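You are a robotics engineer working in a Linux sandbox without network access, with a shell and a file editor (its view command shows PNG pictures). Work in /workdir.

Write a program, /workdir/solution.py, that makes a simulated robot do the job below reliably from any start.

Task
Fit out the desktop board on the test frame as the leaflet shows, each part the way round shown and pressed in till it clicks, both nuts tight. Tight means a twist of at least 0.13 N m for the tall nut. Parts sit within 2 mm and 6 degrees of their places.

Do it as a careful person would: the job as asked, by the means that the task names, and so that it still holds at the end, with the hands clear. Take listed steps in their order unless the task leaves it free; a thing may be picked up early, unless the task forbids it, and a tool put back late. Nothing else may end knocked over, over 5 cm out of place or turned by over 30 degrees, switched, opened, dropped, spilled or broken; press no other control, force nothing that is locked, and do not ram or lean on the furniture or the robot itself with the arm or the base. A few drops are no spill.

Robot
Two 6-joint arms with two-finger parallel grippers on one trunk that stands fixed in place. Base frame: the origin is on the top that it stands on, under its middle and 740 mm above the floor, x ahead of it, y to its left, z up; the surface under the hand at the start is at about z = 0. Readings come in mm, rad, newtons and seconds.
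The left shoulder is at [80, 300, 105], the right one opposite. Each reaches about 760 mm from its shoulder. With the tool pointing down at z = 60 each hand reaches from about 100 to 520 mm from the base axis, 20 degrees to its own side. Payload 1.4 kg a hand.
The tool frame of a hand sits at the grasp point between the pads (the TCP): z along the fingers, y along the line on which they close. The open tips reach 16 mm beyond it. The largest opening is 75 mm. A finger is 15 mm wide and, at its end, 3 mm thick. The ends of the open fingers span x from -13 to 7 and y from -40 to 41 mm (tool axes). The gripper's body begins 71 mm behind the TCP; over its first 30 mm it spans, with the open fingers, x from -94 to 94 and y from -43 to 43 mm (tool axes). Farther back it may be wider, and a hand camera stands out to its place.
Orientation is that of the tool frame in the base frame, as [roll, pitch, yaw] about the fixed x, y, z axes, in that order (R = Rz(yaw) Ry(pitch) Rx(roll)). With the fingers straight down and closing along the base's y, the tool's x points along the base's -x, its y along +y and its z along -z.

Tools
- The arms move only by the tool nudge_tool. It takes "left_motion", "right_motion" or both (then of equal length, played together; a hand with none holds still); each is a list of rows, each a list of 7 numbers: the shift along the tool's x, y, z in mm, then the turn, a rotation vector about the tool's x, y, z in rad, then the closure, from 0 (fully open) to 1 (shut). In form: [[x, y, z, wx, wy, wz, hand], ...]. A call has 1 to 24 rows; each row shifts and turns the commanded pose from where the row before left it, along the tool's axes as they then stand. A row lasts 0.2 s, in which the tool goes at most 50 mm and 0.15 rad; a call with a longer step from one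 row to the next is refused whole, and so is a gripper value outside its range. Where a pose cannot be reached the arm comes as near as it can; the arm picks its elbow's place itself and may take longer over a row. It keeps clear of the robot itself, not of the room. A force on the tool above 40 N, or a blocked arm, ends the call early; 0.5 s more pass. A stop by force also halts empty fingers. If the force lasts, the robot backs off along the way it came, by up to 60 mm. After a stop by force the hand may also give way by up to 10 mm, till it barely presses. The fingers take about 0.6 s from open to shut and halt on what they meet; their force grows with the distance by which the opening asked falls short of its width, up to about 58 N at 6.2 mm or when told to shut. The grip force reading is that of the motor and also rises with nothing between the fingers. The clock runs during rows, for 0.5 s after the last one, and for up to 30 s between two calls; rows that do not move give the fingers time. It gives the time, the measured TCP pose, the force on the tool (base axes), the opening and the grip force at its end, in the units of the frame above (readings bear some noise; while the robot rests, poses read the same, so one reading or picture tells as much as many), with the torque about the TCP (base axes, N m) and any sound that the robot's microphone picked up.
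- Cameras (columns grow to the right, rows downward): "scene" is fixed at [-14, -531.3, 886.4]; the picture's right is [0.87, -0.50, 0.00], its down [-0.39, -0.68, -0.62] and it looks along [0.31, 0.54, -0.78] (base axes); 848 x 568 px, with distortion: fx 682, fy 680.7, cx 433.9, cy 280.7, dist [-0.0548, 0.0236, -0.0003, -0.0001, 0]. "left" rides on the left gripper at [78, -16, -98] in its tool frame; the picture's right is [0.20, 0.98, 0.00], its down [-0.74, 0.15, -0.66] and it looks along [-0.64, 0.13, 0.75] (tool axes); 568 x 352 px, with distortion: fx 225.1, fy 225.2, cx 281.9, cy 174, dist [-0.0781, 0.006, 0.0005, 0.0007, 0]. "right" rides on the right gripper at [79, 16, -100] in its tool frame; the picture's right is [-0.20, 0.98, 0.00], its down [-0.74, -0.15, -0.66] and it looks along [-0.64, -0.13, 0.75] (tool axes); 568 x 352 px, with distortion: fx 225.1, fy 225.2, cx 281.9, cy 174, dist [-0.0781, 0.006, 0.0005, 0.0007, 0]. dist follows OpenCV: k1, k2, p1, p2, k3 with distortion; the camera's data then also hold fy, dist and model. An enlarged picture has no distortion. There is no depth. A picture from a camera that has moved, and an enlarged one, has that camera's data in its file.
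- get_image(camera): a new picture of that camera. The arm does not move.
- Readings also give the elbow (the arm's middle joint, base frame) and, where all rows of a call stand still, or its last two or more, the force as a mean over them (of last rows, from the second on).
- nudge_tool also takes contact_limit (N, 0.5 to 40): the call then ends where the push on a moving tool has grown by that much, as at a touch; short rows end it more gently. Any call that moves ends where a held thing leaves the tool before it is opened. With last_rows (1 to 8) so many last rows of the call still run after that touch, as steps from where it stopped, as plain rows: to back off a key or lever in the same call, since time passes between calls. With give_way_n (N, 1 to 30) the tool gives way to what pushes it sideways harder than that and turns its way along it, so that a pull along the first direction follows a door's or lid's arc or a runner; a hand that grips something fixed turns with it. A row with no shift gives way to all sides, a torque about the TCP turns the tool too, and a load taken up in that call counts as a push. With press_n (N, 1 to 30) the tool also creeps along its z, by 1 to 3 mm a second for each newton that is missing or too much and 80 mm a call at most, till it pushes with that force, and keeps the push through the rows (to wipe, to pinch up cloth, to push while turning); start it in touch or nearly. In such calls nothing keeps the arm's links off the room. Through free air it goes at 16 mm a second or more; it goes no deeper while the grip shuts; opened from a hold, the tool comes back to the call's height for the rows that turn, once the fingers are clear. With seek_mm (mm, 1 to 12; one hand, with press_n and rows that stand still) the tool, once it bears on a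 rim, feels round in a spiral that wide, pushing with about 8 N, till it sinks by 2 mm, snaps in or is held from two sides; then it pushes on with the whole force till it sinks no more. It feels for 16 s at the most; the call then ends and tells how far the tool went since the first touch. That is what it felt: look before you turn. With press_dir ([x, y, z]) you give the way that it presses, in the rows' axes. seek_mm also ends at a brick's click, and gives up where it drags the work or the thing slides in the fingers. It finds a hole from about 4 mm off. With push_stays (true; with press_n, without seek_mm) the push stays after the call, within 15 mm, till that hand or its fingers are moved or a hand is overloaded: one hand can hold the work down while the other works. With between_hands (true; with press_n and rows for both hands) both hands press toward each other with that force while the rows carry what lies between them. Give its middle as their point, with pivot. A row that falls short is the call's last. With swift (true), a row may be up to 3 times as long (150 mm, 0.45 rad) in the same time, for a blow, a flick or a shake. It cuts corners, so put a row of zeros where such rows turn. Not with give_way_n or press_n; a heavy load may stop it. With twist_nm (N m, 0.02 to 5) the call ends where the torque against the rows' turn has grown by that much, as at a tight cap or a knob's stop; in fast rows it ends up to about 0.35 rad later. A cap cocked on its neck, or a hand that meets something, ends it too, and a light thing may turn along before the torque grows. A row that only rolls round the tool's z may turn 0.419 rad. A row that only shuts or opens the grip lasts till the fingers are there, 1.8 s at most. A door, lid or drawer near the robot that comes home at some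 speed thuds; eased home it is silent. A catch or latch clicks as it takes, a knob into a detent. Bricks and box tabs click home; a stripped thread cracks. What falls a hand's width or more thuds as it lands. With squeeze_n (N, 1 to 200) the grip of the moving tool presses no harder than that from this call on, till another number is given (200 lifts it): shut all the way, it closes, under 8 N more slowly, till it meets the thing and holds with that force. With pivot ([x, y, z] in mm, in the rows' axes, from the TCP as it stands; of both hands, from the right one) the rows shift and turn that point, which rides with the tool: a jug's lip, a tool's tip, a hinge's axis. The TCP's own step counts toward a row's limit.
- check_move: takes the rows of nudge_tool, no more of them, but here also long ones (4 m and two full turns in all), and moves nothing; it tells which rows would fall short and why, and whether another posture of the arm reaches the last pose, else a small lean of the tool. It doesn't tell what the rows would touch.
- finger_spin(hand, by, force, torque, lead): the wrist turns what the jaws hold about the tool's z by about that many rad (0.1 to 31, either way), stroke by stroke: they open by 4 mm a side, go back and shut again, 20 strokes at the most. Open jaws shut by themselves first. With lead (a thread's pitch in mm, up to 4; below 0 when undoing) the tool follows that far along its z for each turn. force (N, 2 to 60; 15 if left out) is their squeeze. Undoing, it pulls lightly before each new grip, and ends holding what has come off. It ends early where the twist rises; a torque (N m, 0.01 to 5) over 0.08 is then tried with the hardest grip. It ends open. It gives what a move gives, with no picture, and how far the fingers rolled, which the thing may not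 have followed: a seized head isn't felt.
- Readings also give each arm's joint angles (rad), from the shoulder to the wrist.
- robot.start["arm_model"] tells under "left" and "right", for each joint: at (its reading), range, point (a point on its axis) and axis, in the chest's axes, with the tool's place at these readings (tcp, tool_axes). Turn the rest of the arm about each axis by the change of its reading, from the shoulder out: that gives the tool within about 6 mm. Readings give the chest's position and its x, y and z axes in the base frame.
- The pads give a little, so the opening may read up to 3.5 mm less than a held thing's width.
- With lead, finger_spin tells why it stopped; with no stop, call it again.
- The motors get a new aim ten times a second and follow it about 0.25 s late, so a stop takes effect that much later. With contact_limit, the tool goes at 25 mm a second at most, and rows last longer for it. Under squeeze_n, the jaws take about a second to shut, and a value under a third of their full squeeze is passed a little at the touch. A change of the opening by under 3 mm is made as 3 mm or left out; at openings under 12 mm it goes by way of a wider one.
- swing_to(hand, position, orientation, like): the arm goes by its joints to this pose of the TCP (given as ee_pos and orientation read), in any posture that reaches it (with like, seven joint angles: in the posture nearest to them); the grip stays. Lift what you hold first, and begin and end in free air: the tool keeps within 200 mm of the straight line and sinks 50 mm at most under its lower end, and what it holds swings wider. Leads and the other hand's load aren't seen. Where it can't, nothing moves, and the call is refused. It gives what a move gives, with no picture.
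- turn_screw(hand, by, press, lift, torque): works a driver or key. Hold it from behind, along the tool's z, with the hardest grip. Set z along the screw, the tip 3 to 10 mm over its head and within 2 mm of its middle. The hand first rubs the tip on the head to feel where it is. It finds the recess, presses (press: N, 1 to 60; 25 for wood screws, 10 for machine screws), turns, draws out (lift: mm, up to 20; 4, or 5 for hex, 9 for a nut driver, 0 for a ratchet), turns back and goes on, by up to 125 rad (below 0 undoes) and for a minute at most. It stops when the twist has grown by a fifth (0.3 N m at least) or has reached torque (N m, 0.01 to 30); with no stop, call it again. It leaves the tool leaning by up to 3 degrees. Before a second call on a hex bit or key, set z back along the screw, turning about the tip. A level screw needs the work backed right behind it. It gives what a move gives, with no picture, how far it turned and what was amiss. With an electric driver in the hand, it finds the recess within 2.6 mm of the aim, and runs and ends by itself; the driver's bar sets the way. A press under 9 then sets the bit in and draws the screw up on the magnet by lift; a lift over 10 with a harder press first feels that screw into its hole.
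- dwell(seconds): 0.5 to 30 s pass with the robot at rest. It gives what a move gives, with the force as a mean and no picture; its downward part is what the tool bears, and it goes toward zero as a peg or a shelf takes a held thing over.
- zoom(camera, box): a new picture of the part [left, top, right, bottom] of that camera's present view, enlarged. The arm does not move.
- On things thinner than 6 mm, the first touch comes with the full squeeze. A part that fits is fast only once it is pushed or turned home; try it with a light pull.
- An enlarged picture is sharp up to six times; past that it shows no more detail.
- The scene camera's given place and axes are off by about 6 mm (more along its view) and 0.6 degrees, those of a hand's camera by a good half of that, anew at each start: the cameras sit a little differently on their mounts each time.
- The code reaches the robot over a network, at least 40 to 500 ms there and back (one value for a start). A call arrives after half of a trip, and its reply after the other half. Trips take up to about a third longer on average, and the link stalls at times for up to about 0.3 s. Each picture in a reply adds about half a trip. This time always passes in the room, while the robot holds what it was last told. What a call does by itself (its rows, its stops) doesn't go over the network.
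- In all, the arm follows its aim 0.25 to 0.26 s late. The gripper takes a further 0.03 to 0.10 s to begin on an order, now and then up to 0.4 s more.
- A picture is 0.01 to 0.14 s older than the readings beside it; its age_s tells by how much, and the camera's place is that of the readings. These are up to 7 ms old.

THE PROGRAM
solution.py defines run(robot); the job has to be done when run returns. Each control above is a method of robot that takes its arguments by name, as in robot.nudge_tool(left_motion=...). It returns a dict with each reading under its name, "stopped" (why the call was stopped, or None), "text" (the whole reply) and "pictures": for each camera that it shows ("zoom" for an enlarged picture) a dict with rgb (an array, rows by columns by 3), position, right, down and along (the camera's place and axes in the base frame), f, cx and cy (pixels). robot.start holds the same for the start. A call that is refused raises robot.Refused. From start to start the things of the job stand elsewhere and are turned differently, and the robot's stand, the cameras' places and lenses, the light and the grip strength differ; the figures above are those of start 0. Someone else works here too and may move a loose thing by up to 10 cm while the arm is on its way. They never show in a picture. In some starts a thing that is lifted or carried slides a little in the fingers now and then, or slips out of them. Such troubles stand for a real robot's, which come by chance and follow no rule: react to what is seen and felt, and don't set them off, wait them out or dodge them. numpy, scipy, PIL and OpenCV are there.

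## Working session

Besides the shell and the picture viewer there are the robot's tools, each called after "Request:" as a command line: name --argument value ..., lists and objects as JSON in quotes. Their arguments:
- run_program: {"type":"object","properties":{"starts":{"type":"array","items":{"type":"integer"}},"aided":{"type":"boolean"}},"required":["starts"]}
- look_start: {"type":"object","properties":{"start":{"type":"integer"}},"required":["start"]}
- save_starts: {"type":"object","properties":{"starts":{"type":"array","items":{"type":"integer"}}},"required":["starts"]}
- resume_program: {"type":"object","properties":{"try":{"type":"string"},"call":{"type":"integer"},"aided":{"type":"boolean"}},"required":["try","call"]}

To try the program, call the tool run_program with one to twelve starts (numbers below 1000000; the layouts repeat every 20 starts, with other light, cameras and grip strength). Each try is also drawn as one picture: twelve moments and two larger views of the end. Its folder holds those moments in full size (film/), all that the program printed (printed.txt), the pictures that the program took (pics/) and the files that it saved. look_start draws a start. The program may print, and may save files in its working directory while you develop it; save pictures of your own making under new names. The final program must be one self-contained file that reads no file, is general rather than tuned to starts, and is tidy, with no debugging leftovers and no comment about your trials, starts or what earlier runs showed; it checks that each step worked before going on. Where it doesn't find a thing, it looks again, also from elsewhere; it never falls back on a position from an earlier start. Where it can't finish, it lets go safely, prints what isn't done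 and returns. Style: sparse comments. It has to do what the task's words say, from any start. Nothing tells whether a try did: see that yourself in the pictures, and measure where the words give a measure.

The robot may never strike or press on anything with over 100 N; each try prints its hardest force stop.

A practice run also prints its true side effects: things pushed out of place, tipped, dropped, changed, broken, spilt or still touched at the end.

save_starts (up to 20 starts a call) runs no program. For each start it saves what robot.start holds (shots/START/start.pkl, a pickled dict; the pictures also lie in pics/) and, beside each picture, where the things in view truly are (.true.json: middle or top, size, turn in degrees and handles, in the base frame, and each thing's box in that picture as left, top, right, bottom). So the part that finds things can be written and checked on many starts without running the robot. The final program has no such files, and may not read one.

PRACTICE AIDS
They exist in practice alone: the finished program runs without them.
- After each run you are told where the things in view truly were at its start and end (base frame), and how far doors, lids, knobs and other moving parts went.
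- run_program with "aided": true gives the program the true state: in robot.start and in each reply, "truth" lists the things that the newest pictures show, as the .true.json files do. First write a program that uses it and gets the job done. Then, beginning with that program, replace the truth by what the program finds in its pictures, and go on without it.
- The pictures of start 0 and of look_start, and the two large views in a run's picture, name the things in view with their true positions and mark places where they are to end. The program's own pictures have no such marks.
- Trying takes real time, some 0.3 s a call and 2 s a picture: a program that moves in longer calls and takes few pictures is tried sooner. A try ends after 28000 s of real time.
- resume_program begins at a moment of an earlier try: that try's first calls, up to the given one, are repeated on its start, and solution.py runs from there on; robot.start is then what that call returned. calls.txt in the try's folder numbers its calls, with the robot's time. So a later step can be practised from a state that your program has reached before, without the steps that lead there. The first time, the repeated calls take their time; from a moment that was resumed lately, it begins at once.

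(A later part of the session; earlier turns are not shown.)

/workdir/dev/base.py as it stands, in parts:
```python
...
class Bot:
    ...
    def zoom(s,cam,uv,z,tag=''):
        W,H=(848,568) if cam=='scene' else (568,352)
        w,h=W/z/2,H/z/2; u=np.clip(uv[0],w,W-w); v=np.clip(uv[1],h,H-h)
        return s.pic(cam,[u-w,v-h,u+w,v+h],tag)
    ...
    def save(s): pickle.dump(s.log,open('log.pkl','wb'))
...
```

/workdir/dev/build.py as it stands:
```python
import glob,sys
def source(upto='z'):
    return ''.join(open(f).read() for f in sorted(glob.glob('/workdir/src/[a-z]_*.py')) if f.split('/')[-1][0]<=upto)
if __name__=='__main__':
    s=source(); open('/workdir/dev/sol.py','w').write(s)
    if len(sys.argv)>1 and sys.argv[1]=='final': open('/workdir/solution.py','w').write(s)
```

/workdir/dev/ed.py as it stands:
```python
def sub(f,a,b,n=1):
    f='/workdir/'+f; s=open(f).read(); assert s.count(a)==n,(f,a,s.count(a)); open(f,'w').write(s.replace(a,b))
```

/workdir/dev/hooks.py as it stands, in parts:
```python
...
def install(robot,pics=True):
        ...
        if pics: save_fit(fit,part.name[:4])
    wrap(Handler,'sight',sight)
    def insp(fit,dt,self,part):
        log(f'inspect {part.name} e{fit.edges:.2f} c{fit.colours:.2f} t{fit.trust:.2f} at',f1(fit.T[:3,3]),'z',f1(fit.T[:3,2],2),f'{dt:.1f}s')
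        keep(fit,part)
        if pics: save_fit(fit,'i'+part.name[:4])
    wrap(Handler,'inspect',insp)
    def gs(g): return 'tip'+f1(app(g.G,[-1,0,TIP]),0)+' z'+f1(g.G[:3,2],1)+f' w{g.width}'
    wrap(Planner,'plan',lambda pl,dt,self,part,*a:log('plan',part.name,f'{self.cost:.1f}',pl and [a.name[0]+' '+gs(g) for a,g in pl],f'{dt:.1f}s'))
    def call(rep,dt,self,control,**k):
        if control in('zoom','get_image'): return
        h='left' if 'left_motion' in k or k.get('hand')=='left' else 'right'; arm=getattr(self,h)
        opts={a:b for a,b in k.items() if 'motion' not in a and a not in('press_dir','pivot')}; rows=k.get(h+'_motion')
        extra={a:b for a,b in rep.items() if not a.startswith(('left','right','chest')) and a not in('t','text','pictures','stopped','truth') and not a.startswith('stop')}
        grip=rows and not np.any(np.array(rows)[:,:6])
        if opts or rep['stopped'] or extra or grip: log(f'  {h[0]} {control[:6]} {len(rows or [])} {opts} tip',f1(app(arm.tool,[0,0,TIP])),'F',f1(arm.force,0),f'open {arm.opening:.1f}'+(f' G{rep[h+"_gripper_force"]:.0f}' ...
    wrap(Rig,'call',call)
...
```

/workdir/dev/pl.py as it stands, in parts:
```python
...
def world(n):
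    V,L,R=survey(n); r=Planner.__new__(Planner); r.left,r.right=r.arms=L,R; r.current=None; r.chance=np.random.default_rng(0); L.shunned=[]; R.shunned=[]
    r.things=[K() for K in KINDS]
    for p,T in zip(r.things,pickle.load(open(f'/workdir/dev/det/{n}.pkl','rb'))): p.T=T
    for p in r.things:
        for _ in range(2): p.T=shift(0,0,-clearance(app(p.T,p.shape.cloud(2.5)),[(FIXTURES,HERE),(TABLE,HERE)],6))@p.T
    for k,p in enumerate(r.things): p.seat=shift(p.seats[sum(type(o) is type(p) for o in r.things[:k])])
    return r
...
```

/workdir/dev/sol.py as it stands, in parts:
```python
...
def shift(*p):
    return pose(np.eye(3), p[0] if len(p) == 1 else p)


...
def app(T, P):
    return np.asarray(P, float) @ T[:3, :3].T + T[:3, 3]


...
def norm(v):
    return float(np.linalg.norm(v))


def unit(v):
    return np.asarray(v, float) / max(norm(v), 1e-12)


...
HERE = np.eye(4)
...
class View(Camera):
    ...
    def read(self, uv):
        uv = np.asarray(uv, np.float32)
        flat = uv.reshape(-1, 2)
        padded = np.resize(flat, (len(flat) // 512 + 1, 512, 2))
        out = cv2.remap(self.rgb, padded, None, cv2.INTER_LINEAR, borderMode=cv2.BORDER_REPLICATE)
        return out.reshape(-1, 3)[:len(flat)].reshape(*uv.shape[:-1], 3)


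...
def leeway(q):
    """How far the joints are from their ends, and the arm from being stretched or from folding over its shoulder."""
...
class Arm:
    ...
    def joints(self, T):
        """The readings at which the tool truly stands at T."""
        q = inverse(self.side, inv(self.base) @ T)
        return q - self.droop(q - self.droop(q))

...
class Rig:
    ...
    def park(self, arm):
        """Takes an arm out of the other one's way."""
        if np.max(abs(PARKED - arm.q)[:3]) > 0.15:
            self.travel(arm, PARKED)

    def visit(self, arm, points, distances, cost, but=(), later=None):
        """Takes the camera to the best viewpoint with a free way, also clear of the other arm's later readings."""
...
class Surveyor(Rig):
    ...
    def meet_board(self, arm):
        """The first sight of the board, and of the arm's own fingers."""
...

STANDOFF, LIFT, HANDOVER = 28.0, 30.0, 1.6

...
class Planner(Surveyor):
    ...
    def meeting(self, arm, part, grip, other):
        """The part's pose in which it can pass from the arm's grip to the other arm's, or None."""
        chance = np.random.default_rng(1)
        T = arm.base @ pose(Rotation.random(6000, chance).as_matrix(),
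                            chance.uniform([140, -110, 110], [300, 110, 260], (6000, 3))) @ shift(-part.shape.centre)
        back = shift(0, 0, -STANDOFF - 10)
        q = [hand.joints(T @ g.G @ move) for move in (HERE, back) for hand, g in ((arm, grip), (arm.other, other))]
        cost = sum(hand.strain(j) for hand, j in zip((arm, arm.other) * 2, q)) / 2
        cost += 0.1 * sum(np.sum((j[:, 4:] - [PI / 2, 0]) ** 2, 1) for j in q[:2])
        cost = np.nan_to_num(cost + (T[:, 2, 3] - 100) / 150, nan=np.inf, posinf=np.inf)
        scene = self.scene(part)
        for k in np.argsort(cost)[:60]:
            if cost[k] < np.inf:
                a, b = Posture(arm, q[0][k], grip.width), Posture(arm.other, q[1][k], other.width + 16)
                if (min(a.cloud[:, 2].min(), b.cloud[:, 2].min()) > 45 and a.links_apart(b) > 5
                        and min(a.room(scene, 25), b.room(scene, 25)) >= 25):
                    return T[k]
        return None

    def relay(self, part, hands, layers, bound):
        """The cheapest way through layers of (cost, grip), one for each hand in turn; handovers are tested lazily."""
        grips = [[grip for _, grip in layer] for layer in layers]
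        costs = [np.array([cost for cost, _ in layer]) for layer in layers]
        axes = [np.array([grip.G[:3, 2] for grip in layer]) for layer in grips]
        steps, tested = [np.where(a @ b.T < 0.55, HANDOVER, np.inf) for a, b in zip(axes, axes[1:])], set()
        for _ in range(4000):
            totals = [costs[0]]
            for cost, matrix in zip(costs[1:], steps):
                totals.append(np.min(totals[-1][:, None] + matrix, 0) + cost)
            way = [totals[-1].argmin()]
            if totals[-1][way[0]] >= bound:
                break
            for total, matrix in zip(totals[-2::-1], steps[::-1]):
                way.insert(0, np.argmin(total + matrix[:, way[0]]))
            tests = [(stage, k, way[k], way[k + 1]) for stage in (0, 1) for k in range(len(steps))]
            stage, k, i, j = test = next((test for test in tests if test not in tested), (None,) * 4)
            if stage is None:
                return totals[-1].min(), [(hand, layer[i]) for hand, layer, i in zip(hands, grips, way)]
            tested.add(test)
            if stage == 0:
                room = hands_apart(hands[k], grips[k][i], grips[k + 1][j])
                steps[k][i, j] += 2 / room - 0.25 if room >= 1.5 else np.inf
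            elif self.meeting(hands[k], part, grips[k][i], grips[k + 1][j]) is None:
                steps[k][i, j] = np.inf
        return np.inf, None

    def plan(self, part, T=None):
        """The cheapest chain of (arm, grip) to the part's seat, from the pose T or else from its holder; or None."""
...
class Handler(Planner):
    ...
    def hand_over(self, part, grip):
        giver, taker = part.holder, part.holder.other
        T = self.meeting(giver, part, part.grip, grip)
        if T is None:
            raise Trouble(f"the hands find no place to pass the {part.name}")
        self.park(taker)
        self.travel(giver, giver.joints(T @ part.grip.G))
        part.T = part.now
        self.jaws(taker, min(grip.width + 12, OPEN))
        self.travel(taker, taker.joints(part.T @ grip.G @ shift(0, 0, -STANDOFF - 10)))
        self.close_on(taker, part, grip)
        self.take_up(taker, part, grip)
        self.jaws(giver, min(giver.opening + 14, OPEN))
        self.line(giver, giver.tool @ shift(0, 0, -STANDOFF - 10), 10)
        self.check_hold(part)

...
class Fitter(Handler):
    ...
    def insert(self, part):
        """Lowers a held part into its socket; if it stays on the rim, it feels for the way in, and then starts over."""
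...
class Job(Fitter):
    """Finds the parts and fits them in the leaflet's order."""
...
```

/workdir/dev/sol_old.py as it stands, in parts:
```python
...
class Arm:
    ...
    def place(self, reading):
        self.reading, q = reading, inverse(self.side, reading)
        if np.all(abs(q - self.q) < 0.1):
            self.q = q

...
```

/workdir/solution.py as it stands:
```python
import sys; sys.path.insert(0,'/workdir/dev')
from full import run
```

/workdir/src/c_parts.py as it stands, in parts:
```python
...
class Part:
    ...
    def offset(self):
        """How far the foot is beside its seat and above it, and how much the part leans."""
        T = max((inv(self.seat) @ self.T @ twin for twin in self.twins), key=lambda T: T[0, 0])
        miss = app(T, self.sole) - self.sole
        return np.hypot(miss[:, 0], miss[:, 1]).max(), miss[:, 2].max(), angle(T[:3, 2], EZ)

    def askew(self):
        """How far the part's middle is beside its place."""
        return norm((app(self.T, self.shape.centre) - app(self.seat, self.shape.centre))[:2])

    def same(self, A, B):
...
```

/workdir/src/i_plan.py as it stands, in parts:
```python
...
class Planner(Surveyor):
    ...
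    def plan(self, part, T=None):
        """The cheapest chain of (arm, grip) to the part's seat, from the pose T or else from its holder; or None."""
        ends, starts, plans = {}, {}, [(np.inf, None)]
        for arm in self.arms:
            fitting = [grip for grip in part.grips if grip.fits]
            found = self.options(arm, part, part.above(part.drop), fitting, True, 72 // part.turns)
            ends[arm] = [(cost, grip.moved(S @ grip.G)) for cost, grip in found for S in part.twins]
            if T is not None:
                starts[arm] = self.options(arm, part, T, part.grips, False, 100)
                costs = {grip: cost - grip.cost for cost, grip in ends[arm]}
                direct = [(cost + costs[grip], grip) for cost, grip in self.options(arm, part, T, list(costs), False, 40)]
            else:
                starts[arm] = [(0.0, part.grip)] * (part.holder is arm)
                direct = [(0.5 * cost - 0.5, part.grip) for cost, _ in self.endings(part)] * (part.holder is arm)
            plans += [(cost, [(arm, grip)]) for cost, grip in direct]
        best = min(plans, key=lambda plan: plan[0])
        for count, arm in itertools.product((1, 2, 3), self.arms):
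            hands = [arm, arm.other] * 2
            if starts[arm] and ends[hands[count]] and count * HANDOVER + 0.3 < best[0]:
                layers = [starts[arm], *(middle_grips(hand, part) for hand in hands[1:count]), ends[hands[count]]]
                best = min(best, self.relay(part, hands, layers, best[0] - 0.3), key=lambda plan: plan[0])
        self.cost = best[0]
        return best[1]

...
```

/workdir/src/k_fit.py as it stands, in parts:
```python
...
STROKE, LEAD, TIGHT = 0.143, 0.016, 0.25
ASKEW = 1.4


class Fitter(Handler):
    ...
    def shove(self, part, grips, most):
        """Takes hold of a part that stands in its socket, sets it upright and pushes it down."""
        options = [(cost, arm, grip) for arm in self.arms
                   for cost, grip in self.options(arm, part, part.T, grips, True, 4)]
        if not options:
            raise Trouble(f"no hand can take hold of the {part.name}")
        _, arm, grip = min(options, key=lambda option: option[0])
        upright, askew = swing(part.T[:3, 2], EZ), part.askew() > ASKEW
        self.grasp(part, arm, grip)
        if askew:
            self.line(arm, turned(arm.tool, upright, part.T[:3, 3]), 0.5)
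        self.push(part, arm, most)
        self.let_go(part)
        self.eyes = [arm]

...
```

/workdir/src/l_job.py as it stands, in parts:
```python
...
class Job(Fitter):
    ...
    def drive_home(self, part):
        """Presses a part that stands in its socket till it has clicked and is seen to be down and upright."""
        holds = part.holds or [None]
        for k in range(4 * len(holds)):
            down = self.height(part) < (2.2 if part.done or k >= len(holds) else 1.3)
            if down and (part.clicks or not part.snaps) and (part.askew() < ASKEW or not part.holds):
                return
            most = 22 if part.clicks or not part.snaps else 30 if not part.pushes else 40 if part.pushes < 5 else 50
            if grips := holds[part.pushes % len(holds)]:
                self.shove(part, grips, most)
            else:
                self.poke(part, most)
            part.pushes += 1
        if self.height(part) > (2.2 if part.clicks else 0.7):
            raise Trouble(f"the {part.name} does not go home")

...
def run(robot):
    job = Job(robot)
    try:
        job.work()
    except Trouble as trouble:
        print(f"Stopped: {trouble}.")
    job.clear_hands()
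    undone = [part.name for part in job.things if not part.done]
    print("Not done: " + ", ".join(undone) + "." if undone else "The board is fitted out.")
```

```bash
cd /workdir; cat > dev/leaf.py <<'E'
import sys; sys.path.insert(0,'/workdir/dev')
from sol import *
from PIL import Image
def run(robot):
    job=Job(robot); arm=job.left
    job.park(job.right); job.meet_board(arm)
    n=0
    for p in ((610,190,90),(610,90,90),(640,150,170)):
        P=app(arm.base,np.array([p],float))
        way=unit(np.array([-1,0,0.5]))
        try: job.visit(arm,P,[190,230],lambda ways,q:8*(1-ways@way))
        except Trouble as e: print(e); continue
        v=robot.get_image(camera='left')['pictures']['left']; Image.fromarray(v['rgb']).save(f'full{n}.png')
        for i,x in enumerate(range(60,420,80)):
            for j,y in enumerate((0,55,110,165)):
                v=robot.zoom(camera='left',box=[x,y,x+130,y+81])['pictures']['zoom']; Image.fromarray(v['rgb']).save(f'z{n}_{i}_{j}.png')
        n+=1
    job.park(arm)
E
python3 dev/build.py; cp solution.py dev/stub.py; printf "import sys; sys.path.insert(0,'/workdir/dev')\nfrom leaf import run\n" > solution.py; cat solution.py; grep -n "BACKDROP" src/b_models.py
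```

```text
import sys; sys.path.insert(0,'/workdir/dev')
from leaf import run
113:TABLE, BACKDROP = map(Shape, room_model())
```

Request:
run_program --starts '[0]'

```text
start 0: the program ran to its end; ended at 61 s after 78 calls; force stops 0; side effects: none; picture: runs/029_start0/film.png
truly, at the start (base frame, mm): desktop processor middle [260.0, 175.0, 18.0], turned -90.0 degrees; finned cooler middle [437.0, 224.0, 25.0], turned -105.0 degrees; tall nut middle [234.0, 278.0, 15.0], turned 146.0 degrees; tall nut middle [206.0, 213.0, 14.0], turned 144.0 degrees; cooler fan middle [417.0, 329.0, 16.0], turned 103.0 degrees; red memory stick middle [370.0, 250.0, 24.0], turned -90.0 degrees; red memory stick middle [320.0, 250.0, 24.0], turned -90.0 degrees; graphics card middle [298.0, -214.0, 18.0], turned -90.0 degrees; red test card middle [413.0, -250.0, 36.0], turned -90.0 degrees; power module middle [439.0, -353.0, 14.0], turned -85.0 degrees; beeper middle [387.0, -282.0, 14.0], turned -78.0 degrees; yellow boot stick middle [285.0, -315.0, 32.0], turned -90.0 degrees; rumpled work t-shirt middle [592.0, -207.0, 44.0], its own corners (two of the hem, then the upper outer ends) [[498.0, -215.0, 3.0], [602.0, -189.0, 2.0], [511.0, -336.0, 12.0], [523.0, -148.0, 1.0]], the middle of its top edge [702.0, -239.0, 5.0], 12% lying open; desktop leaflet middle [625.0, 147.0, 133.0], turned -89.0 degrees; folded work t-shirt middle [394.0, -589.0, 29.0], turned -89.0 degrees; folded work t-shirt middle [411.0, -584.0, 9.0], turned -91.0 degrees
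truly, at the end (base frame, mm): desktop processor middle [260.0, 175.0, 18.0], turned -90.0 degrees; finned cooler middle [437.0, 224.0, 25.0], turned -105.0 degrees; tall nut middle [234.0, 278.0, 15.0], turned 146.0 degrees; tall nut middle [206.0, 213.0, 14.0], turned 144.0 degrees; cooler fan middle [417.0, 329.0, 16.0], turned 103.0 degrees; red memory stick middle [370.0, 250.0, 24.0], turned -90.0 degrees; red memory stick middle [320.0, 250.0, 24.0], turned -90.0 degrees; graphics card middle [298.0, -214.0, 18.0], turned -90.0 degrees; power module middle [439.0, -353.0, 14.0], turned -85.0 degrees; yellow boot stick middle [285.0, -315.0, 32.0], turned -90.0 degrees; folded work t-shirt middle [394.0, -589.0, 29.0], turned -89.0 degrees; folded work t-shirt middle [411.0, -584.0, 9.0], turned -91.0 degrees; rumpled work t-shirt middle [592.0, -207.0, 44.0], its own corners (two of the hem, then the upper outer ends) [[498.0, -215.0, 3.0], [602.0, -189.0, 2.0], [511.0, -336.0, 12.0], [523.0, -148.0, 1.0]], the middle of its top edge [702.0, -239.0, 5.0], 12% lying open; desktop leaflet middle [625.0, 147.0, 133.0], turned -89.0 degrees
```

View /workdir/runs/029_start0/full1.png

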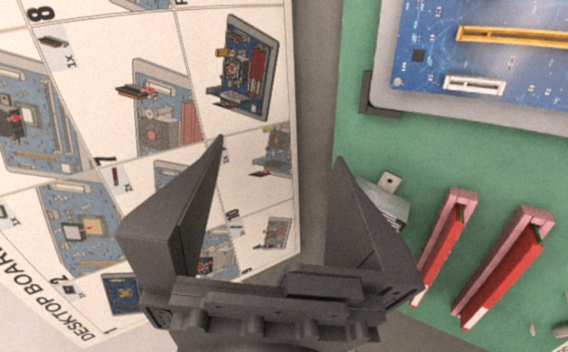

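```bash
cd /workdir; python3 - <<'E'
s=open('dev/leaf.py').read()
s=s.replace("((610,190,90),(610,90,90),(640,150,170))","((600,25,50),(625,25,125))")
open('dev/leaf.py','w').write(s)
E
grep -n "for p in" dev/leaf.py
```

```text
8:    for p in ((600,25,50),(625,25,125)):
```

Request:
run_program --starts '[0]'

```text
start 0: the program ran to its end; ended at 50 s after 56 calls; force stops 0; side effects: none; picture: runs/030_start0/film.png
truly, at the start (base frame, mm): desktop processor middle [260.0, 175.0, 18.0], turned -90.0 degrees; finned cooler middle [437.0, 224.0, 25.0], turned -105.0 degrees; tall nut middle [234.0, 278.0, 15.0], turned 146.0 degrees; tall nut middle [206.0, 213.0, 14.0], turned 144.0 degrees; cooler fan middle [417.0, 329.0, 16.0], turned 103.0 degrees; red memory stick middle [370.0, 250.0, 24.0], turned -90.0 degrees; red memory stick middle [320.0, 250.0, 24.0], turned -90.0 degrees; graphics card middle [298.0, -214.0, 18.0], turned -90.0 degrees; red test card middle [413.0, -250.0, 36.0], turned -90.0 degrees; power module middle [439.0, -353.0, 14.0], turned -85.0 degrees; beeper middle [387.0, -282.0, 14.0], turned -78.0 degrees; yellow boot stick middle [285.0, -315.0, 32.0], turned -90.0 degrees; rumpled work t-shirt middle [592.0, -207.0, 44.0], its own corners (two of the hem, then the upper outer ends) [[498.0, -215.0, 3.0], [602.0, -189.0, 2.0], [511.0, -336.0, 12.0], [523.0, -148.0, 1.0]], the middle of its top edge [702.0, -239.0, 5.0], 12% lying open; desktop leaflet middle [625.0, 147.0, 133.0], turned -89.0 degrees; folded work t-shirt middle [394.0, -589.0, 29.0], turned -89.0 degrees; folded work t-shirt middle [411.0, -584.0, 9.0], turned -91.0 degrees
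truly, at the end (base frame, mm): desktop processor middle [260.0, 175.0, 18.0], turned -90.0 degrees; finned cooler middle [437.0, 224.0, 25.0], turned -105.0 degrees; tall nut middle [234.0, 278.0, 15.0], turned 146.0 degrees; tall nut middle [206.0, 213.0, 14.0], turned 144.0 degrees; cooler fan middle [417.0, 329.0, 16.0], turned 103.0 degrees; red memory stick middle [370.0, 250.0, 24.0], turned -90.0 degrees; red memory stick middle [320.0, 250.0, 24.0], turned -90.0 degrees; graphics card middle [298.0, -214.0, 18.0], turned -90.0 degrees; power module middle [439.0, -353.0, 14.0], turned -85.0 degrees; yellow boot stick middle [285.0, -315.0, 32.0], turned -90.0 degrees; folded work t-shirt middle [394.0, -589.0, 29.0], turned -89.0 degrees; folded work t-shirt middle [411.0, -584.0, 9.0], turned -91.0 degrees; rumpled work t-shirt middle [592.0, -207.0, 44.0], its own corners (two of the hem, then the upper outer ends) [[498.0, -215.0, 3.0], [602.0, -189.0, 2.0], [511.0, -336.0, 12.0], [523.0, -148.0, 1.0]], the middle of its top edge [702.0, -239.0, 5.0], 12% lying open; desktop leaflet middle [625.0, 147.0, 133.0], turned -89.0 degrees
```

```bash
cd /workdir/runs/030_start0; python3 -c "
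from PIL import Image
a=Image.open('full0.png');b=Image.open('full1.png')
m=Image.new('RGB',(1136,352));m.paste(a,(0,0));m.paste(b,(568,0));m.save('/tmp/a.png'); print(Image.open('z0_0_0.png').size)"
```

```text
(568, 351)
```

View /tmp/a.png

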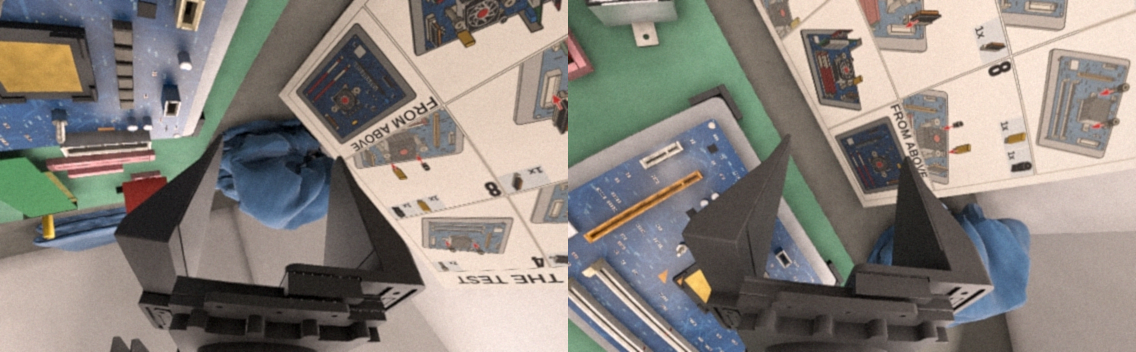

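```bash
cd /workdir/runs/030_start0; python3 -c "
from PIL import Image
fs=['z0_3_1.png','z0_4_2.png','z1_4_2.png','z1_2_0.png']
m=Image.new('RGB',(1136,704))
for k,f in enumerate(fs): m.paste(Image.open(f),(568*(k%2),352*(k//2)))
m.save('/tmp/a.png')"
```

```text
(no output)
```

View /tmp/a.png

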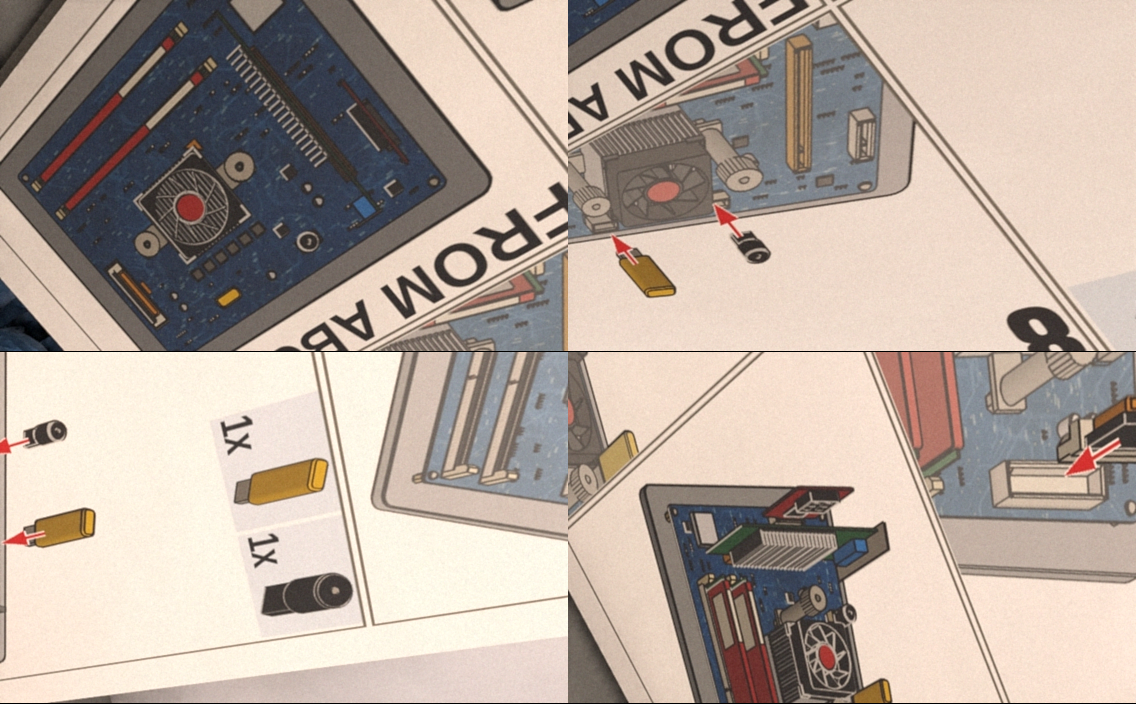

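```bash
cd /workdir; cp dev/stub.py solution.py; grep -h "ok memory" runs/028_*/brief.txt | awk '{print $5,$6,$7,$8}' | tr '\n' ';'; echo; for p in power boot graphics test beeper fan; do echo -n "$p: "; grep -h "ok $p" runs/028_*/brief.txt | awk '{print $(NF-2)}' | tr '\n' ' '; echo; done; cat dev/pl.py; cat dev/ed.py
```

```text
0.4 1.9 0.9 k1;0.2 0.9 2.1 k1;0.6 0.4 0.4 k1;0.9 0.6 2.0 k1;0.3 0.8 0.9 k1;0.2 0.5 0.1 k1;0.4 0.9 0.6 k1;0.1 0.8 0.7 k1;0.2 0.7 0.4 k1;0.4 0.3 1.7 k1;0.6 0.4 0.9 k1;0.9 -0.3 1.4 k1;0.3 1.1 2.2 k1;0.5 1.9 0.9 k1;0.3 0.5 2.3 k1;0.8 0.4 0.3 k1;0.2 1.0 1.1 k1;0.5 0.4 2.4 k1;0.1 0.5 0.6 k1;0.9 0.5 0.1 k1;0.2 0.8 0.7 k1;0.4 1.1 0.6 k1;0.5 0.8 0.4 k1;0.9 0.6 0.6 k1;0.2 1.9 4.7 k1;0.2 0.8 1.7 k1;0.3 1.3 4.9 k1;0.7 0.5 0.4 k1;0.2 1.0 2.0 k1;0.4 1.9 2.2 k1;0.3 0.6 1.9 k1;0.4 1.0 0.7 k1;0.3 0.5 1.1 k1;0.2 0.7 2.8 k1;0.2 0.6 1.4 k1;0.1 0.5 2.8 k1;0.2 0.5 0.7 k1;0.3 0.6 1.2 k1;0.2 1.1 0.4 k1;0.6 0.5 0.8 k1;
power: 0.4 0.1 0.2 0.4 0.9 0.5 1.0 1.7 0.1 0.7 1.3 1.3 1.6 1.0 1.9 1.2 1.2 0.8 0.4 0.1 
boot: 1.0 1.2 0.4 1.2 0.6 0.3 0.3 0.8 0.5 1.1 0.8 0.4 0.7 1.0 0.6 0.1 0.8 2.2 0.2 0.1 
graphics: 1.4 0.2 0.1 0.3 0.2 0.1 0.0 0.3 1.3 0.1 0.1 0.1 0.1 0.0 0.2 0.2 0.3 0.1 1.2 0.1 
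test: 1.1 0.5 0.0 0.2 0.3 0.2 1.4 0.0 1.0 0.4 0.3 0.0 0.2 0.3 0.2 0.1 0.3 0.1 1.1 0.3 
beeper: 1.7 1.6 0.9 1.0 0.5 1.4 2.9 1.0 1.1 1.6 0.4 1.2 1.5 1.5 0.1 1.2 0.3 1.3 0.5 1.2 
fan: 0.2 0.1 0.3 0.2 0.4 0.2 0.3 0.4 0.3 0.2 0.2 0.1 0.3 0.2 0.4 0.2 0.4 0.1 0.2 0.3 
import sys; sys.path.insert(0,'/workdir/dev')
from det import *
def gs(g): 
    p=app(g.G,[-1,0,TIP]); return f"tip{np.round(p).astype(int)} z{np.round(g.G[:3,2],1)} w{g.width}".replace('  ',' ').replace('[ ','[').replace(' 0. ',' 0 ')
def world(n):
    V,L,R=survey(n); r=Planner.__new__(Planner); r.left,r.right=r.arms=L,R; r.current=None; r.chance=np.random.default_rng(0); L.shunned=[]; R.shunned=[]
    r.things=[K() for K in KINDS]
    for p,T in zip(r.things,pickle.load(open(f'/workdir/dev/det/{n}.pkl','rb'))): p.T=T
    for p in r.things:
        for _ in range(2): p.T=shift(0,0,-clearance(app(p.T,p.shape.cloud(2.5)),[(FIXTURES,HERE),(TABLE,HERE)],6))@p.T
    for k,p in enumerate(r.things): p.seat=shift(p.seats[sum(type(o) is type(p) for o in r.things[:k])])
    return r
if __name__=='__main__':
  for n in sys.argv[1:]:
    r=world(int(n)); out=[]; t0=time.time()
    for p in r.things:
        t=time.time(); pl=r.plan(p,p.T)
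        if len(sys.argv)==2: print(p.name,f'{r.cost:.2f} {time.time()-t:.1f}s',pl and [a.name[0]+' '+gs(g) for a,g in pl])
        out.append(f"{p.name[:3]} "+(''.join(a.name[0] for a,g in pl)+f"{r.cost:.1f}/{np.degrees(angle(pl[-1][1].G[:3,2],-EZ)):.0f}" if pl else 'NONE'))
        p.T=p.seat
    print(n,f'{time.time()-t0:.0f}s',' '.join(out),flush=True)
def sub(f,a,b,n=1):
    f='/workdir/'+f; s=open(f).read(); assert s.count(a)==n,(f,a,s.count(a)); open(f,'w').write(s.replace(a,b))
```

```bash
cd /workdir; (python3 dev/pl.py 0 1 2 3 4 5 6 8 9 > /tmp/pl_a1.txt 2>&1 &  python3 dev/pl.py 10 11 12 13 14 15 16 17 18 19 > /tmp/pl_a2.txt 2>&1; wait); cat /tmp/pl_a1.txt /tmp/pl_a2.txt
```

```text
0 16s pro l2.2/15 coo l0.3/15 nut lr2.7/0 nut rl3.5/0 fan l0.6/15 mem l0.4/15 mem l0.3/0 pow rl4.2/30 boo r0.5/15 bee rl2.5/15 gra rl3.2/15 tes r2.2/30
1 16s pro r0.4/0 coo l1.5/30 nut lr2.5/0 nut lr3.1/0 fan l1.8/30 mem l1.5/30 mem l0.9/15 pow rlr4.4/0 boo r0.2/0 bee rl4.9/30 gra lr2.4/15 tes r0.5/15
2 16s pro r0.4/0 coo l1.5/30 nut lr2.3/0 nut lr2.6/0 fan l1.8/30 mem l1.5/30 mem l0.9/15 pow rlr4.4/0 boo r0.3/15 bee rlr4.6/0 gra rlr4.1/15 tes r0.5/15
3 15s pro l0.4/0 coo l0.3/0 nut lrl4.4/0 nut lrl6.6/0 fan l0.6/15 mem l0.1/0 mem l0.1/0 pow rl2.6/15 boo r1.6/30 bee rl3.0/0 gra rl2.2/15 tes lrl6.1/15
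4 16s pro r0.6/0 coo l0.4/15 nut lr2.6/0 nut lr2.5/0 fan l0.8/15 mem l0.6/15 mem l0.4/15 pow rlr4.4/0 boo r0.1/0 bee rl3.0/15 gra rlr4.9/15 tes r0.5/15
5 15s pro l0.5/0 coo l0.3/15 nut lr3.2/0 nut rl3.5/0 fan l0.7/15 mem l0.1/0 mem l0.1/0 pow lr2.9/15 boo r1.4/30 bee lr5.2/15 gra rl2.8/15 tes rlrl6.2/15
6 15s pro r0.4/0 coo l1.5/30 nut lr2.8/0 nut lr2.8/0 fan l1.8/30 mem l1.5/30 mem l1.3/15 pow rlr4.3/0 boo r0.3/0 bee rlr5.2/0 gra rl4.6/15 tes r0.5/15
8 19s pro r0.4/0 coo l1.5/30 nut lr3.6/0 nut lr2.7/0 fan l1.9/30 mem l1.5/30 mem l1.5/15 pow rlr5.2/0 boo r0.2/0 bee lr2.0/0 gra rl3.7/15 tes r0.5/15
9 19s pro r0.4/0 coo l1.9/30 nut lr2.9/0 nut lr2.4/0 fan l4.2/30 mem l1.6/30 mem r1.6/30 pow rlr4.5/0 boo r0.1/0 bee rl4.3/30 gra rl3.9/30 tes r0.5/15
10 18s pro l2.2/15 coo l0.4/15 nut lr3.4/0 nut rl3.4/0 fan l0.7/15 mem l0.4/15 mem l0.5/15 pow rl4.4/30 boo r0.7/15 bee rl4.8/15 gra rl3.7/15 tes r2.6/30
11 16s pro r0.5/0 coo l1.5/30 nut lr3.4/0 nut lr2.9/0 fan l2.0/30 mem l1.5/30 mem l1.3/15 pow rlr4.4/0 boo r0.4/15 bee rl4.1/30 gra rl5.4/15 tes rl3.1/15
12 17s pro r2.2/15 coo l0.6/15 nut lr2.8/0 nut lr2.7/0 fan l1.6/30 mem l0.6/15 mem l0.6/15 pow rlr4.4/0 boo r0.4/15 bee lr2.9/0 gra rl2.3/15 tes r1.5/30
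13 13s pro r0.6/0 coo l1.4/30 nut lr2.8/0 nut lr2.7/0 fan l1.8/30 mem l1.5/30 mem l0.7/15 pow rlr4.4/0 boo r0.4/15 bee rlr4.7/15 gra rl2.6/15 tes r0.7/15
14 19s pro r0.4/0 coo l1.4/30 nut lr3.0/0 nut lr2.7/0 fan l1.8/30 mem l1.4/30 mem l0.8/15 pow rlr4.3/0 boo r0.4/15 bee rl4.9/30 gra rl3.0/15 tes r0.5/15
15 18s pro l0.9/0 coo l0.3/15 nut lr2.9/0 nut lrl4.6/0 fan l1.7/30 mem l0.3/0 mem l0.2/0 pow rl4.0/30 boo r0.8/15 bee rlr5.4/15 gra rlr4.9/30 tes r3.0/30
16 25s pro r1.6/0 coo l0.4/15 nut NONE nut lr5.3/0 fan l0.6/15 mem l0.5/15 mem l0.6/15 pow rlr4.3/0 boo r0.3/15 bee lrl7.6/15 gra rl2.5/15 tes r0.6/15
17 17s pro r1.2/0 coo l0.4/15 nut lr2.6/0 nut lr3.6/0 fan l1.7/30 mem l0.5/15 mem l0.5/15 pow rlr4.3/0 boo r0.2/0 bee rl2.8/0 gra rlr4.4/15 tes r0.6/15
18 18s pro l1.7/0 coo l0.4/15 nut lr2.9/0 nut lrl3.9/0 fan l0.6/15 mem l0.4/0 mem l0.2/0 pow rl4.1/30 boo r0.5/15 bee rlr5.5/15 gra rl2.3/15 tes r2.4/30
19 14s pro l2.2/15 coo l0.4/15 nut lr3.7/0 nut lr4.4/0 fan l0.7/15 mem l0.6/15 mem l0.6/15 pow r0.5/15 boo r0.4/15 bee rl3.6/15 gra rl4.4/15 tes r2.5/30
```

```bash
cd /workdir; python3 - <<'E'
import sys; sys.path.insert(0,'dev')
from ed import sub
sub('src/i_plan.py','''        """The part's pose in which it can pass from the arm's grip to the other arm's, or None."""''','''        """The cost of passing a part from the arm's grip to the other arm's, and the part's pose for it."""''')
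sub('src/i_plan.py','''                    return T[k]
        return None
''','''                    return cost[k], T[k]
        return np.inf, None
''')
sub('src/i_plan.py','''            elif self.meeting(hands[k], part, grips[k][i], grips[k + 1][j]) is None:
                steps[k][i, j] = np.inf
''','''            else:
                steps[k][i, j] += max(self.meeting(hands[k], part, grips[k][i], grips[k + 1][j])[0] - EASY, 0) / 2
''')
sub('src/i_plan.py','STANDOFF, LIFT, HANDOVER = 28.0, 30.0, 1.6','STANDOFF, LIFT = 28.0, 30.0\n# The cost of a handover, and the cost up to which the place for it counts as easy.\nHANDOVER, EASY = 1.6, 2.0')
sub('src/j_handle.py','        T = self.meeting(giver, part, part.grip, grip)\n','        _, T = self.meeting(giver, part, part.grip, grip)\n')
E
python3 dev/build.py; cat > /tmp/m1.py <<'E'
import sys; sys.path.insert(0,'/workdir/dev')
from pl import *
import sol
sol.EASY=float(sys.argv[1])
for n in sys.argv[2:]:
    r=world(int(n)); out=[]; t0=time.time()
    for p in r.things:
        pl=r.plan(p,p.T)
        if pl and len(pl)>1:
            cs=[]
            for (a,g),(b,h) in zip(pl,pl[1:]):
                c,T=r.meeting(a,p,g,h); lw=min(leeway(x.joints(T@y.G@m)).min() for x,y in((a,g),(b,h)) for m in(HERE,shift(0,0,-38)))
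                cs.append(f'{c:.1f}/{lw:.2f}')
            out.append(p.name[:3]+f'{r.cost:.1f}:'+','.join(cs))
        p.T=p.seat
    print(n,f'{time.time()-t0:.0f}s',' '.join(out),flush=True)
E
(python3 /tmp/m1.py 99 0 1 3 5 9 > /tmp/x1 2>&1 & python3 /tmp/m1.py 99 11 15 16 18 19 > /tmp/x2 2>&1; wait); cat /tmp/x1 /tmp/x2
```

```text
0 16s nut2.7:0.8/0.19 nut3.5:0.3/0.34 pow4.2:-0.2/0.59 bee2.5:0.4/0.28 gra3.2:0.2/0.23
1 21s nut2.5:0.6/0.18 nut3.1:0.7/0.32 pow4.4:0.6/0.28,1.8/0.10 bee4.9:0.3/0.17 gra2.4:0.0/0.21
3 20s nut4.4:0.2/0.34,0.7/0.17 nut6.6:0.4/0.28,4.0/0.05 pow2.6:0.5/0.28 bee3.0:0.5/0.33 gra2.2:0.1/0.20 tes6.1:4.0/0.05,1.2/0.14
5 18s nut3.2:0.8/0.24 nut3.5:0.1/0.41 pow2.9:0.4/0.29 bee5.2:0.7/0.34 gra2.8:0.1/0.23 tes6.2:0.9/0.19,0.5/0.44,0.3/0.51
9 14s nut2.9:0.5/0.19 nut2.4:0.7/0.22 pow4.5:0.4/0.28,1.0/0.28 bee4.3:0.6/0.21 gra3.9:0.0/0.31
11 20s nut3.4:0.3/0.24 nut2.9:0.8/0.14 pow4.4:0.7/0.18,3.1/0.07 bee4.1:1.4/0.11 gra5.4:1.3/0.15 tes3.1:0.5/0.15
15 19s nut2.9:0.2/0.24 nut4.6:1.0/0.13,3.4/0.05 pow4.0:0.7/0.27 bee5.4:1.7/0.09,1.1/0.34 gra4.9:1.5/0.11,0.7/0.25
16 30s nut5.3:0.9/0.13 pow4.3:1.5/0.21,0.9/0.22 bee7.6:0.5/0.26,0.8/0.32 gra2.5:0.3/0.22
18 20s nut2.9:0.4/0.25 nut3.9:0.2/0.33,0.7/0.21 pow4.1:-0.1/0.61 bee5.5:1.5/0.15,1.5/0.14 gra2.3:0.1/0.31
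19 15s nut3.7:0.2/0.45 nut4.4:0.3/0.33 bee3.6:1.2/0.18 gra4.4:1.8/0.10
```

```bash
cd /workdir; (python3 /tmp/m1.py 1.2 0 1 3 5 9 > /tmp/x1 2>&1 & python3 /tmp/m1.py 1.2 11 15 16 18 19 > /tmp/x2 2>&1; wait); cat /tmp/x1 /tmp/x2
```

```text
0 17s nut2.7:0.8/0.19 nut3.5:0.3/0.34 pow4.2:-0.2/0.59 bee2.5:0.4/0.28 gra3.2:0.2/0.23
1 19s nut2.5:0.6/0.18 nut3.1:0.7/0.32 pow4.4:0.9/0.37,0.8/0.24 bee4.9:0.3/0.17 gra2.4:0.0/0.21
3 20s nut4.4:0.2/0.34,0.7/0.17 nut6.8:0.4/0.28,1.5/0.13 pow2.6:0.5/0.28 bee3.0:0.5/0.33 gra2.2:0.1/0.20 tes6.3:0.3/0.39,0.4/0.30,1.2/0.14
5 14s nut3.2:0.8/0.24 nut3.5:0.1/0.41 pow2.9:0.4/0.29 bee5.2:0.7/0.34 gra2.8:0.1/0.23 tes6.2:0.9/0.19,0.5/0.44,0.3/0.51
9 12s nut2.9:0.5/0.19 nut2.4:0.7/0.22 pow4.5:0.4/0.28,1.0/0.28 bee4.3:0.6/0.21 gra3.9:0.0/0.31
11 15s nut3.4:0.3/0.24 nut2.9:0.8/0.14 pow4.5:1.4/0.21,0.9/0.25 bee4.1:0.8/0.24 gra5.4:1.3/0.15 tes3.1:0.5/0.15
15 17s nut2.9:0.2/0.24 nut4.6:1.0/0.13,1.0/0.16 pow4.0:0.7/0.27 bee5.4:1.2/0.20,0.8/0.34 gra5.0:0.4/0.26,1.2/0.24
16 20s nut5.3:0.9/0.13 pow4.4:0.9/0.23,0.7/0.28 bee7.6:0.5/0.26,0.8/0.32 gra2.5:0.3/0.22
18 16s nut2.9:0.4/0.25 nut3.9:0.2/0.33,0.7/0.21 pow4.1:-0.1/0.61 bee5.5:0.7/0.21,1.2/0.15 gra2.3:0.1/0.31
19 13s nut3.7:0.2/0.45 nut4.4:0.3/0.33 bee3.6:1.2/0.18 gra4.9:-0.0/0.26
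```

```bash
cd /workdir; python3 - <<'E'
import sys; sys.path.insert(0,'dev')
from ed import sub
sub('src/i_plan.py','HANDOVER, EASY = 1.6, 2.0','HANDOVER, EASY = 1.6, 1.2')
sub('src/i_plan.py','        self.cost = best[0]\n','')
sub('dev/hooks.py',"f'{self.cost:.1f}',",'')
sub('dev/pl.py','r.cost','getattr(r,\'cost\',0)',2)
sub('src/c_parts.py','''        """How far the part's middle is beside its place."""
        return norm((app(self.T, self.shape.centre) - app(self.seat, self.shape.centre))[:2])
''','''        """Whether the part leans in its socket by more than it should."""
        miss = app(self.T, self.shape.centre) - app(self.seat, self.shape.centre)
        return norm(miss[:2]) > 1.4 or self.offset()[2] > 0.07
''')
sub('src/k_fit.py','ASKEW = 1.4\n','')
sub('src/k_fit.py','part.askew() > ASKEW','part.askew()')
sub('src/l_job.py','(part.askew() < ASKEW or not part.holds)','not (part.holds and part.askew())')
sub('src/l_job.py','''    except Trouble as trouble:
        print(f"Stopped''','''    except Exception as trouble:
        print(f"Stopped''')
E
sed -i "s/{getattr(r,'cost',0):.2f}/ /; s/{getattr(r,'cost',0):.1f}//" dev/pl.py; grep -n "ASKEW\|askew" src/*.py; python3 dev/build.py; python3 dev/lint.py; (python3 dev/pl.py 2 4 6 8 10 > /tmp/pl_b1.txt 2>&1 &  python3 dev/pl.py 12 13 14 17 > /tmp/pl_b2.txt 2>&1; wait); cat /tmp/pl_b1.txt /tmp/pl_b2.txt
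```

```text
src/c_parts.py:71:    def askew(self):
src/k_fit.py:130:        upright, askew = swing(part.T[:3, 2], EZ), part.askew()
src/k_fit.py:132:        if askew:
src/l_job.py:151:            if down and (part.clicks or not part.snaps) and not (part.holds and part.askew()):
unused: []
long lines: [] lines 2484
2 13s pro r/0 coo l/30 nut lr/0 nut lr/0 fan l/30 mem l/30 mem l/15 pow rlr/0 boo r/15 bee rlr/0 gra rlr/15 tes r/15
4 16s pro r/0 coo l/15 nut lr/0 nut lr/0 fan l/15 mem l/15 mem l/15 pow rlr/0 boo r/0 bee rl/15 gra rlr/15 tes r/15
6 17s pro r/0 coo l/30 nut lr/0 nut lr/0 fan l/30 mem l/30 mem l/15 pow rlr/0 boo r/0 bee rlr/0 gra rl/15 tes r/15
8 17s pro r/0 coo l/30 nut lr/0 nut lr/0 fan l/30 mem l/30 mem l/15 pow rlr/0 boo r/0 bee lr/0 gra rl/15 tes r/15
10 15s pro l/15 coo l/15 nut lr/0 nut rl/0 fan l/15 mem l/15 mem l/15 pow rl/30 boo r/15 bee rl/15 gra rl/15 tes r/30
12 16s pro r/15 coo l/15 nut lr/0 nut lr/0 fan l/30 mem l/15 mem l/15 pow rlr/0 boo r/15 bee lr/0 gra rl/15 tes r/30
13 15s pro r/0 coo l/30 nut lr/0 nut lr/0 fan l/30 mem l/30 mem l/15 pow rlr/0 boo r/15 bee rlr/15 gra rl/15 tes r/15
14 15s pro r/0 coo l/30 nut lr/0 nut lr/0 fan l/30 mem l/30 mem l/15 pow rlr/0 boo r/15 bee rl/30 gra rl/15 tes r/15
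17 19s pro r/0 coo l/15 nut lr/0 nut lr/0 fan l/30 mem l/15 mem l/15 pow rlr/0 boo r/0 bee rl/0 gra rlr/15 tes r/15
```

```bash
cd /workdir; cat src/a_geom.py | head -70; grep -n "#" src/a_geom.py src/b_models.py src/d_vision.py src/e_find.py; grep -n "open(\|pickle\|import " src/*.py
```

```text
"""Fits out the desktop board: model-based vision, self-calibration, planned grips and felt presses."""
import itertools
import re
from contextlib import suppress
from functools import lru_cache

import cv2
import numpy as np
from scipy.linalg import block_diag
from scipy.optimize import least_squares
from scipy.spatial import cKDTree
from scipy.spatial.distance import cdist
from scipy.spatial.transform import Rotation

PI = np.pi
EX, EY, EZ = np.eye(3)


# ---------------------------------------------------------------- geometry

def spin(axis, a):
    """The turns by angles a about a main axis."""
    a, (i, j) = np.asarray(a, float), ((1, 2), (2, 0), (0, 1))[axis]
    R = np.zeros(a.shape + (3, 3))
    R[..., axis, axis] = 1
    R[..., i, i] = R[..., j, j] = np.cos(a)
    R[..., j, i] = np.sin(a)
    R[..., i, j] = -R[..., j, i]
    return R


def rx(a):
    return spin(0, a)


def ry(a):
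    return spin(1, a)


def rz(a):
    return spin(2, a)


def pose(R, p=(0, 0, 0)):
    T = np.zeros(np.broadcast_shapes(np.shape(R)[:-2], np.shape(p)[:-1]) + (4, 4))
    T[..., :3, :3], T[..., :3, 3], T[..., 3, 3] = R, p, 1
    return T


def shift(*p):
    return pose(np.eye(3), p[0] if len(p) == 1 else p)


def inv(T):
    R = np.swapaxes(T[..., :3, :3], -1, -2)
    return pose(R, -(R @ T[..., :3, 3:])[..., 0])


def app(T, P):
    return np.asarray(P, float) @ T[:3, :3].T + T[:3, 3]


def rmat(v):
    return cv2.Rodrigues(np.array(v, float))[0]


def rvec(R):
    s = np.array([R[2, 1] - R[1, 2], R[0, 2] - R[2, 0], R[1, 0] - R[0, 1]]) / 2
    c, n = (R[0, 0] + R[1, 1] + R[2, 2] - 1) / 2, np.linalg.norm(s)
    if c < -0.9:
src/a_geom.py:19:# ---------------------------------------------------------------- geometry
src/a_geom.py:126:# ---------------------------------------------------------------- solids
src/b_models.py:3:# ---------------------------------------------------------------- models
src/b_models.py:4:# The world frame sits on the middle of the board's top, with the robot's axes. Millimetres throughout.
src/d_vision.py:3:# ---------------------------------------------------------------- vision
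src/e_find.py:3:# ---------------------------------------------------------------- finding parts
src/a_geom.py:2:import itertools
src/a_geom.py:3:import re
src/a_geom.py:4:from contextlib import suppress
src/a_geom.py:5:from functools import lru_cache
src/a_geom.py:7:import cv2
src/a_geom.py:8:import numpy as np
src/a_geom.py:9:from scipy.linalg import block_diag
src/a_geom.py:10:from scipy.optimize import least_squares
src/a_geom.py:11:from scipy.spatial import cKDTree
src/a_geom.py:12:from scipy.spatial.distance import cdist
src/a_geom.py:13:from scipy.spatial.transform import Rotation
```

```bash
cd /workdir; python3 dev/build.py final; cp dev/sol.py dev/sol_031.py; wc solution.py; python3 -c "import solution; print(solution.run)"
```

```text
  2484  16278 124872 solution.py
<function run at 0x7fe5da3ef920>
```

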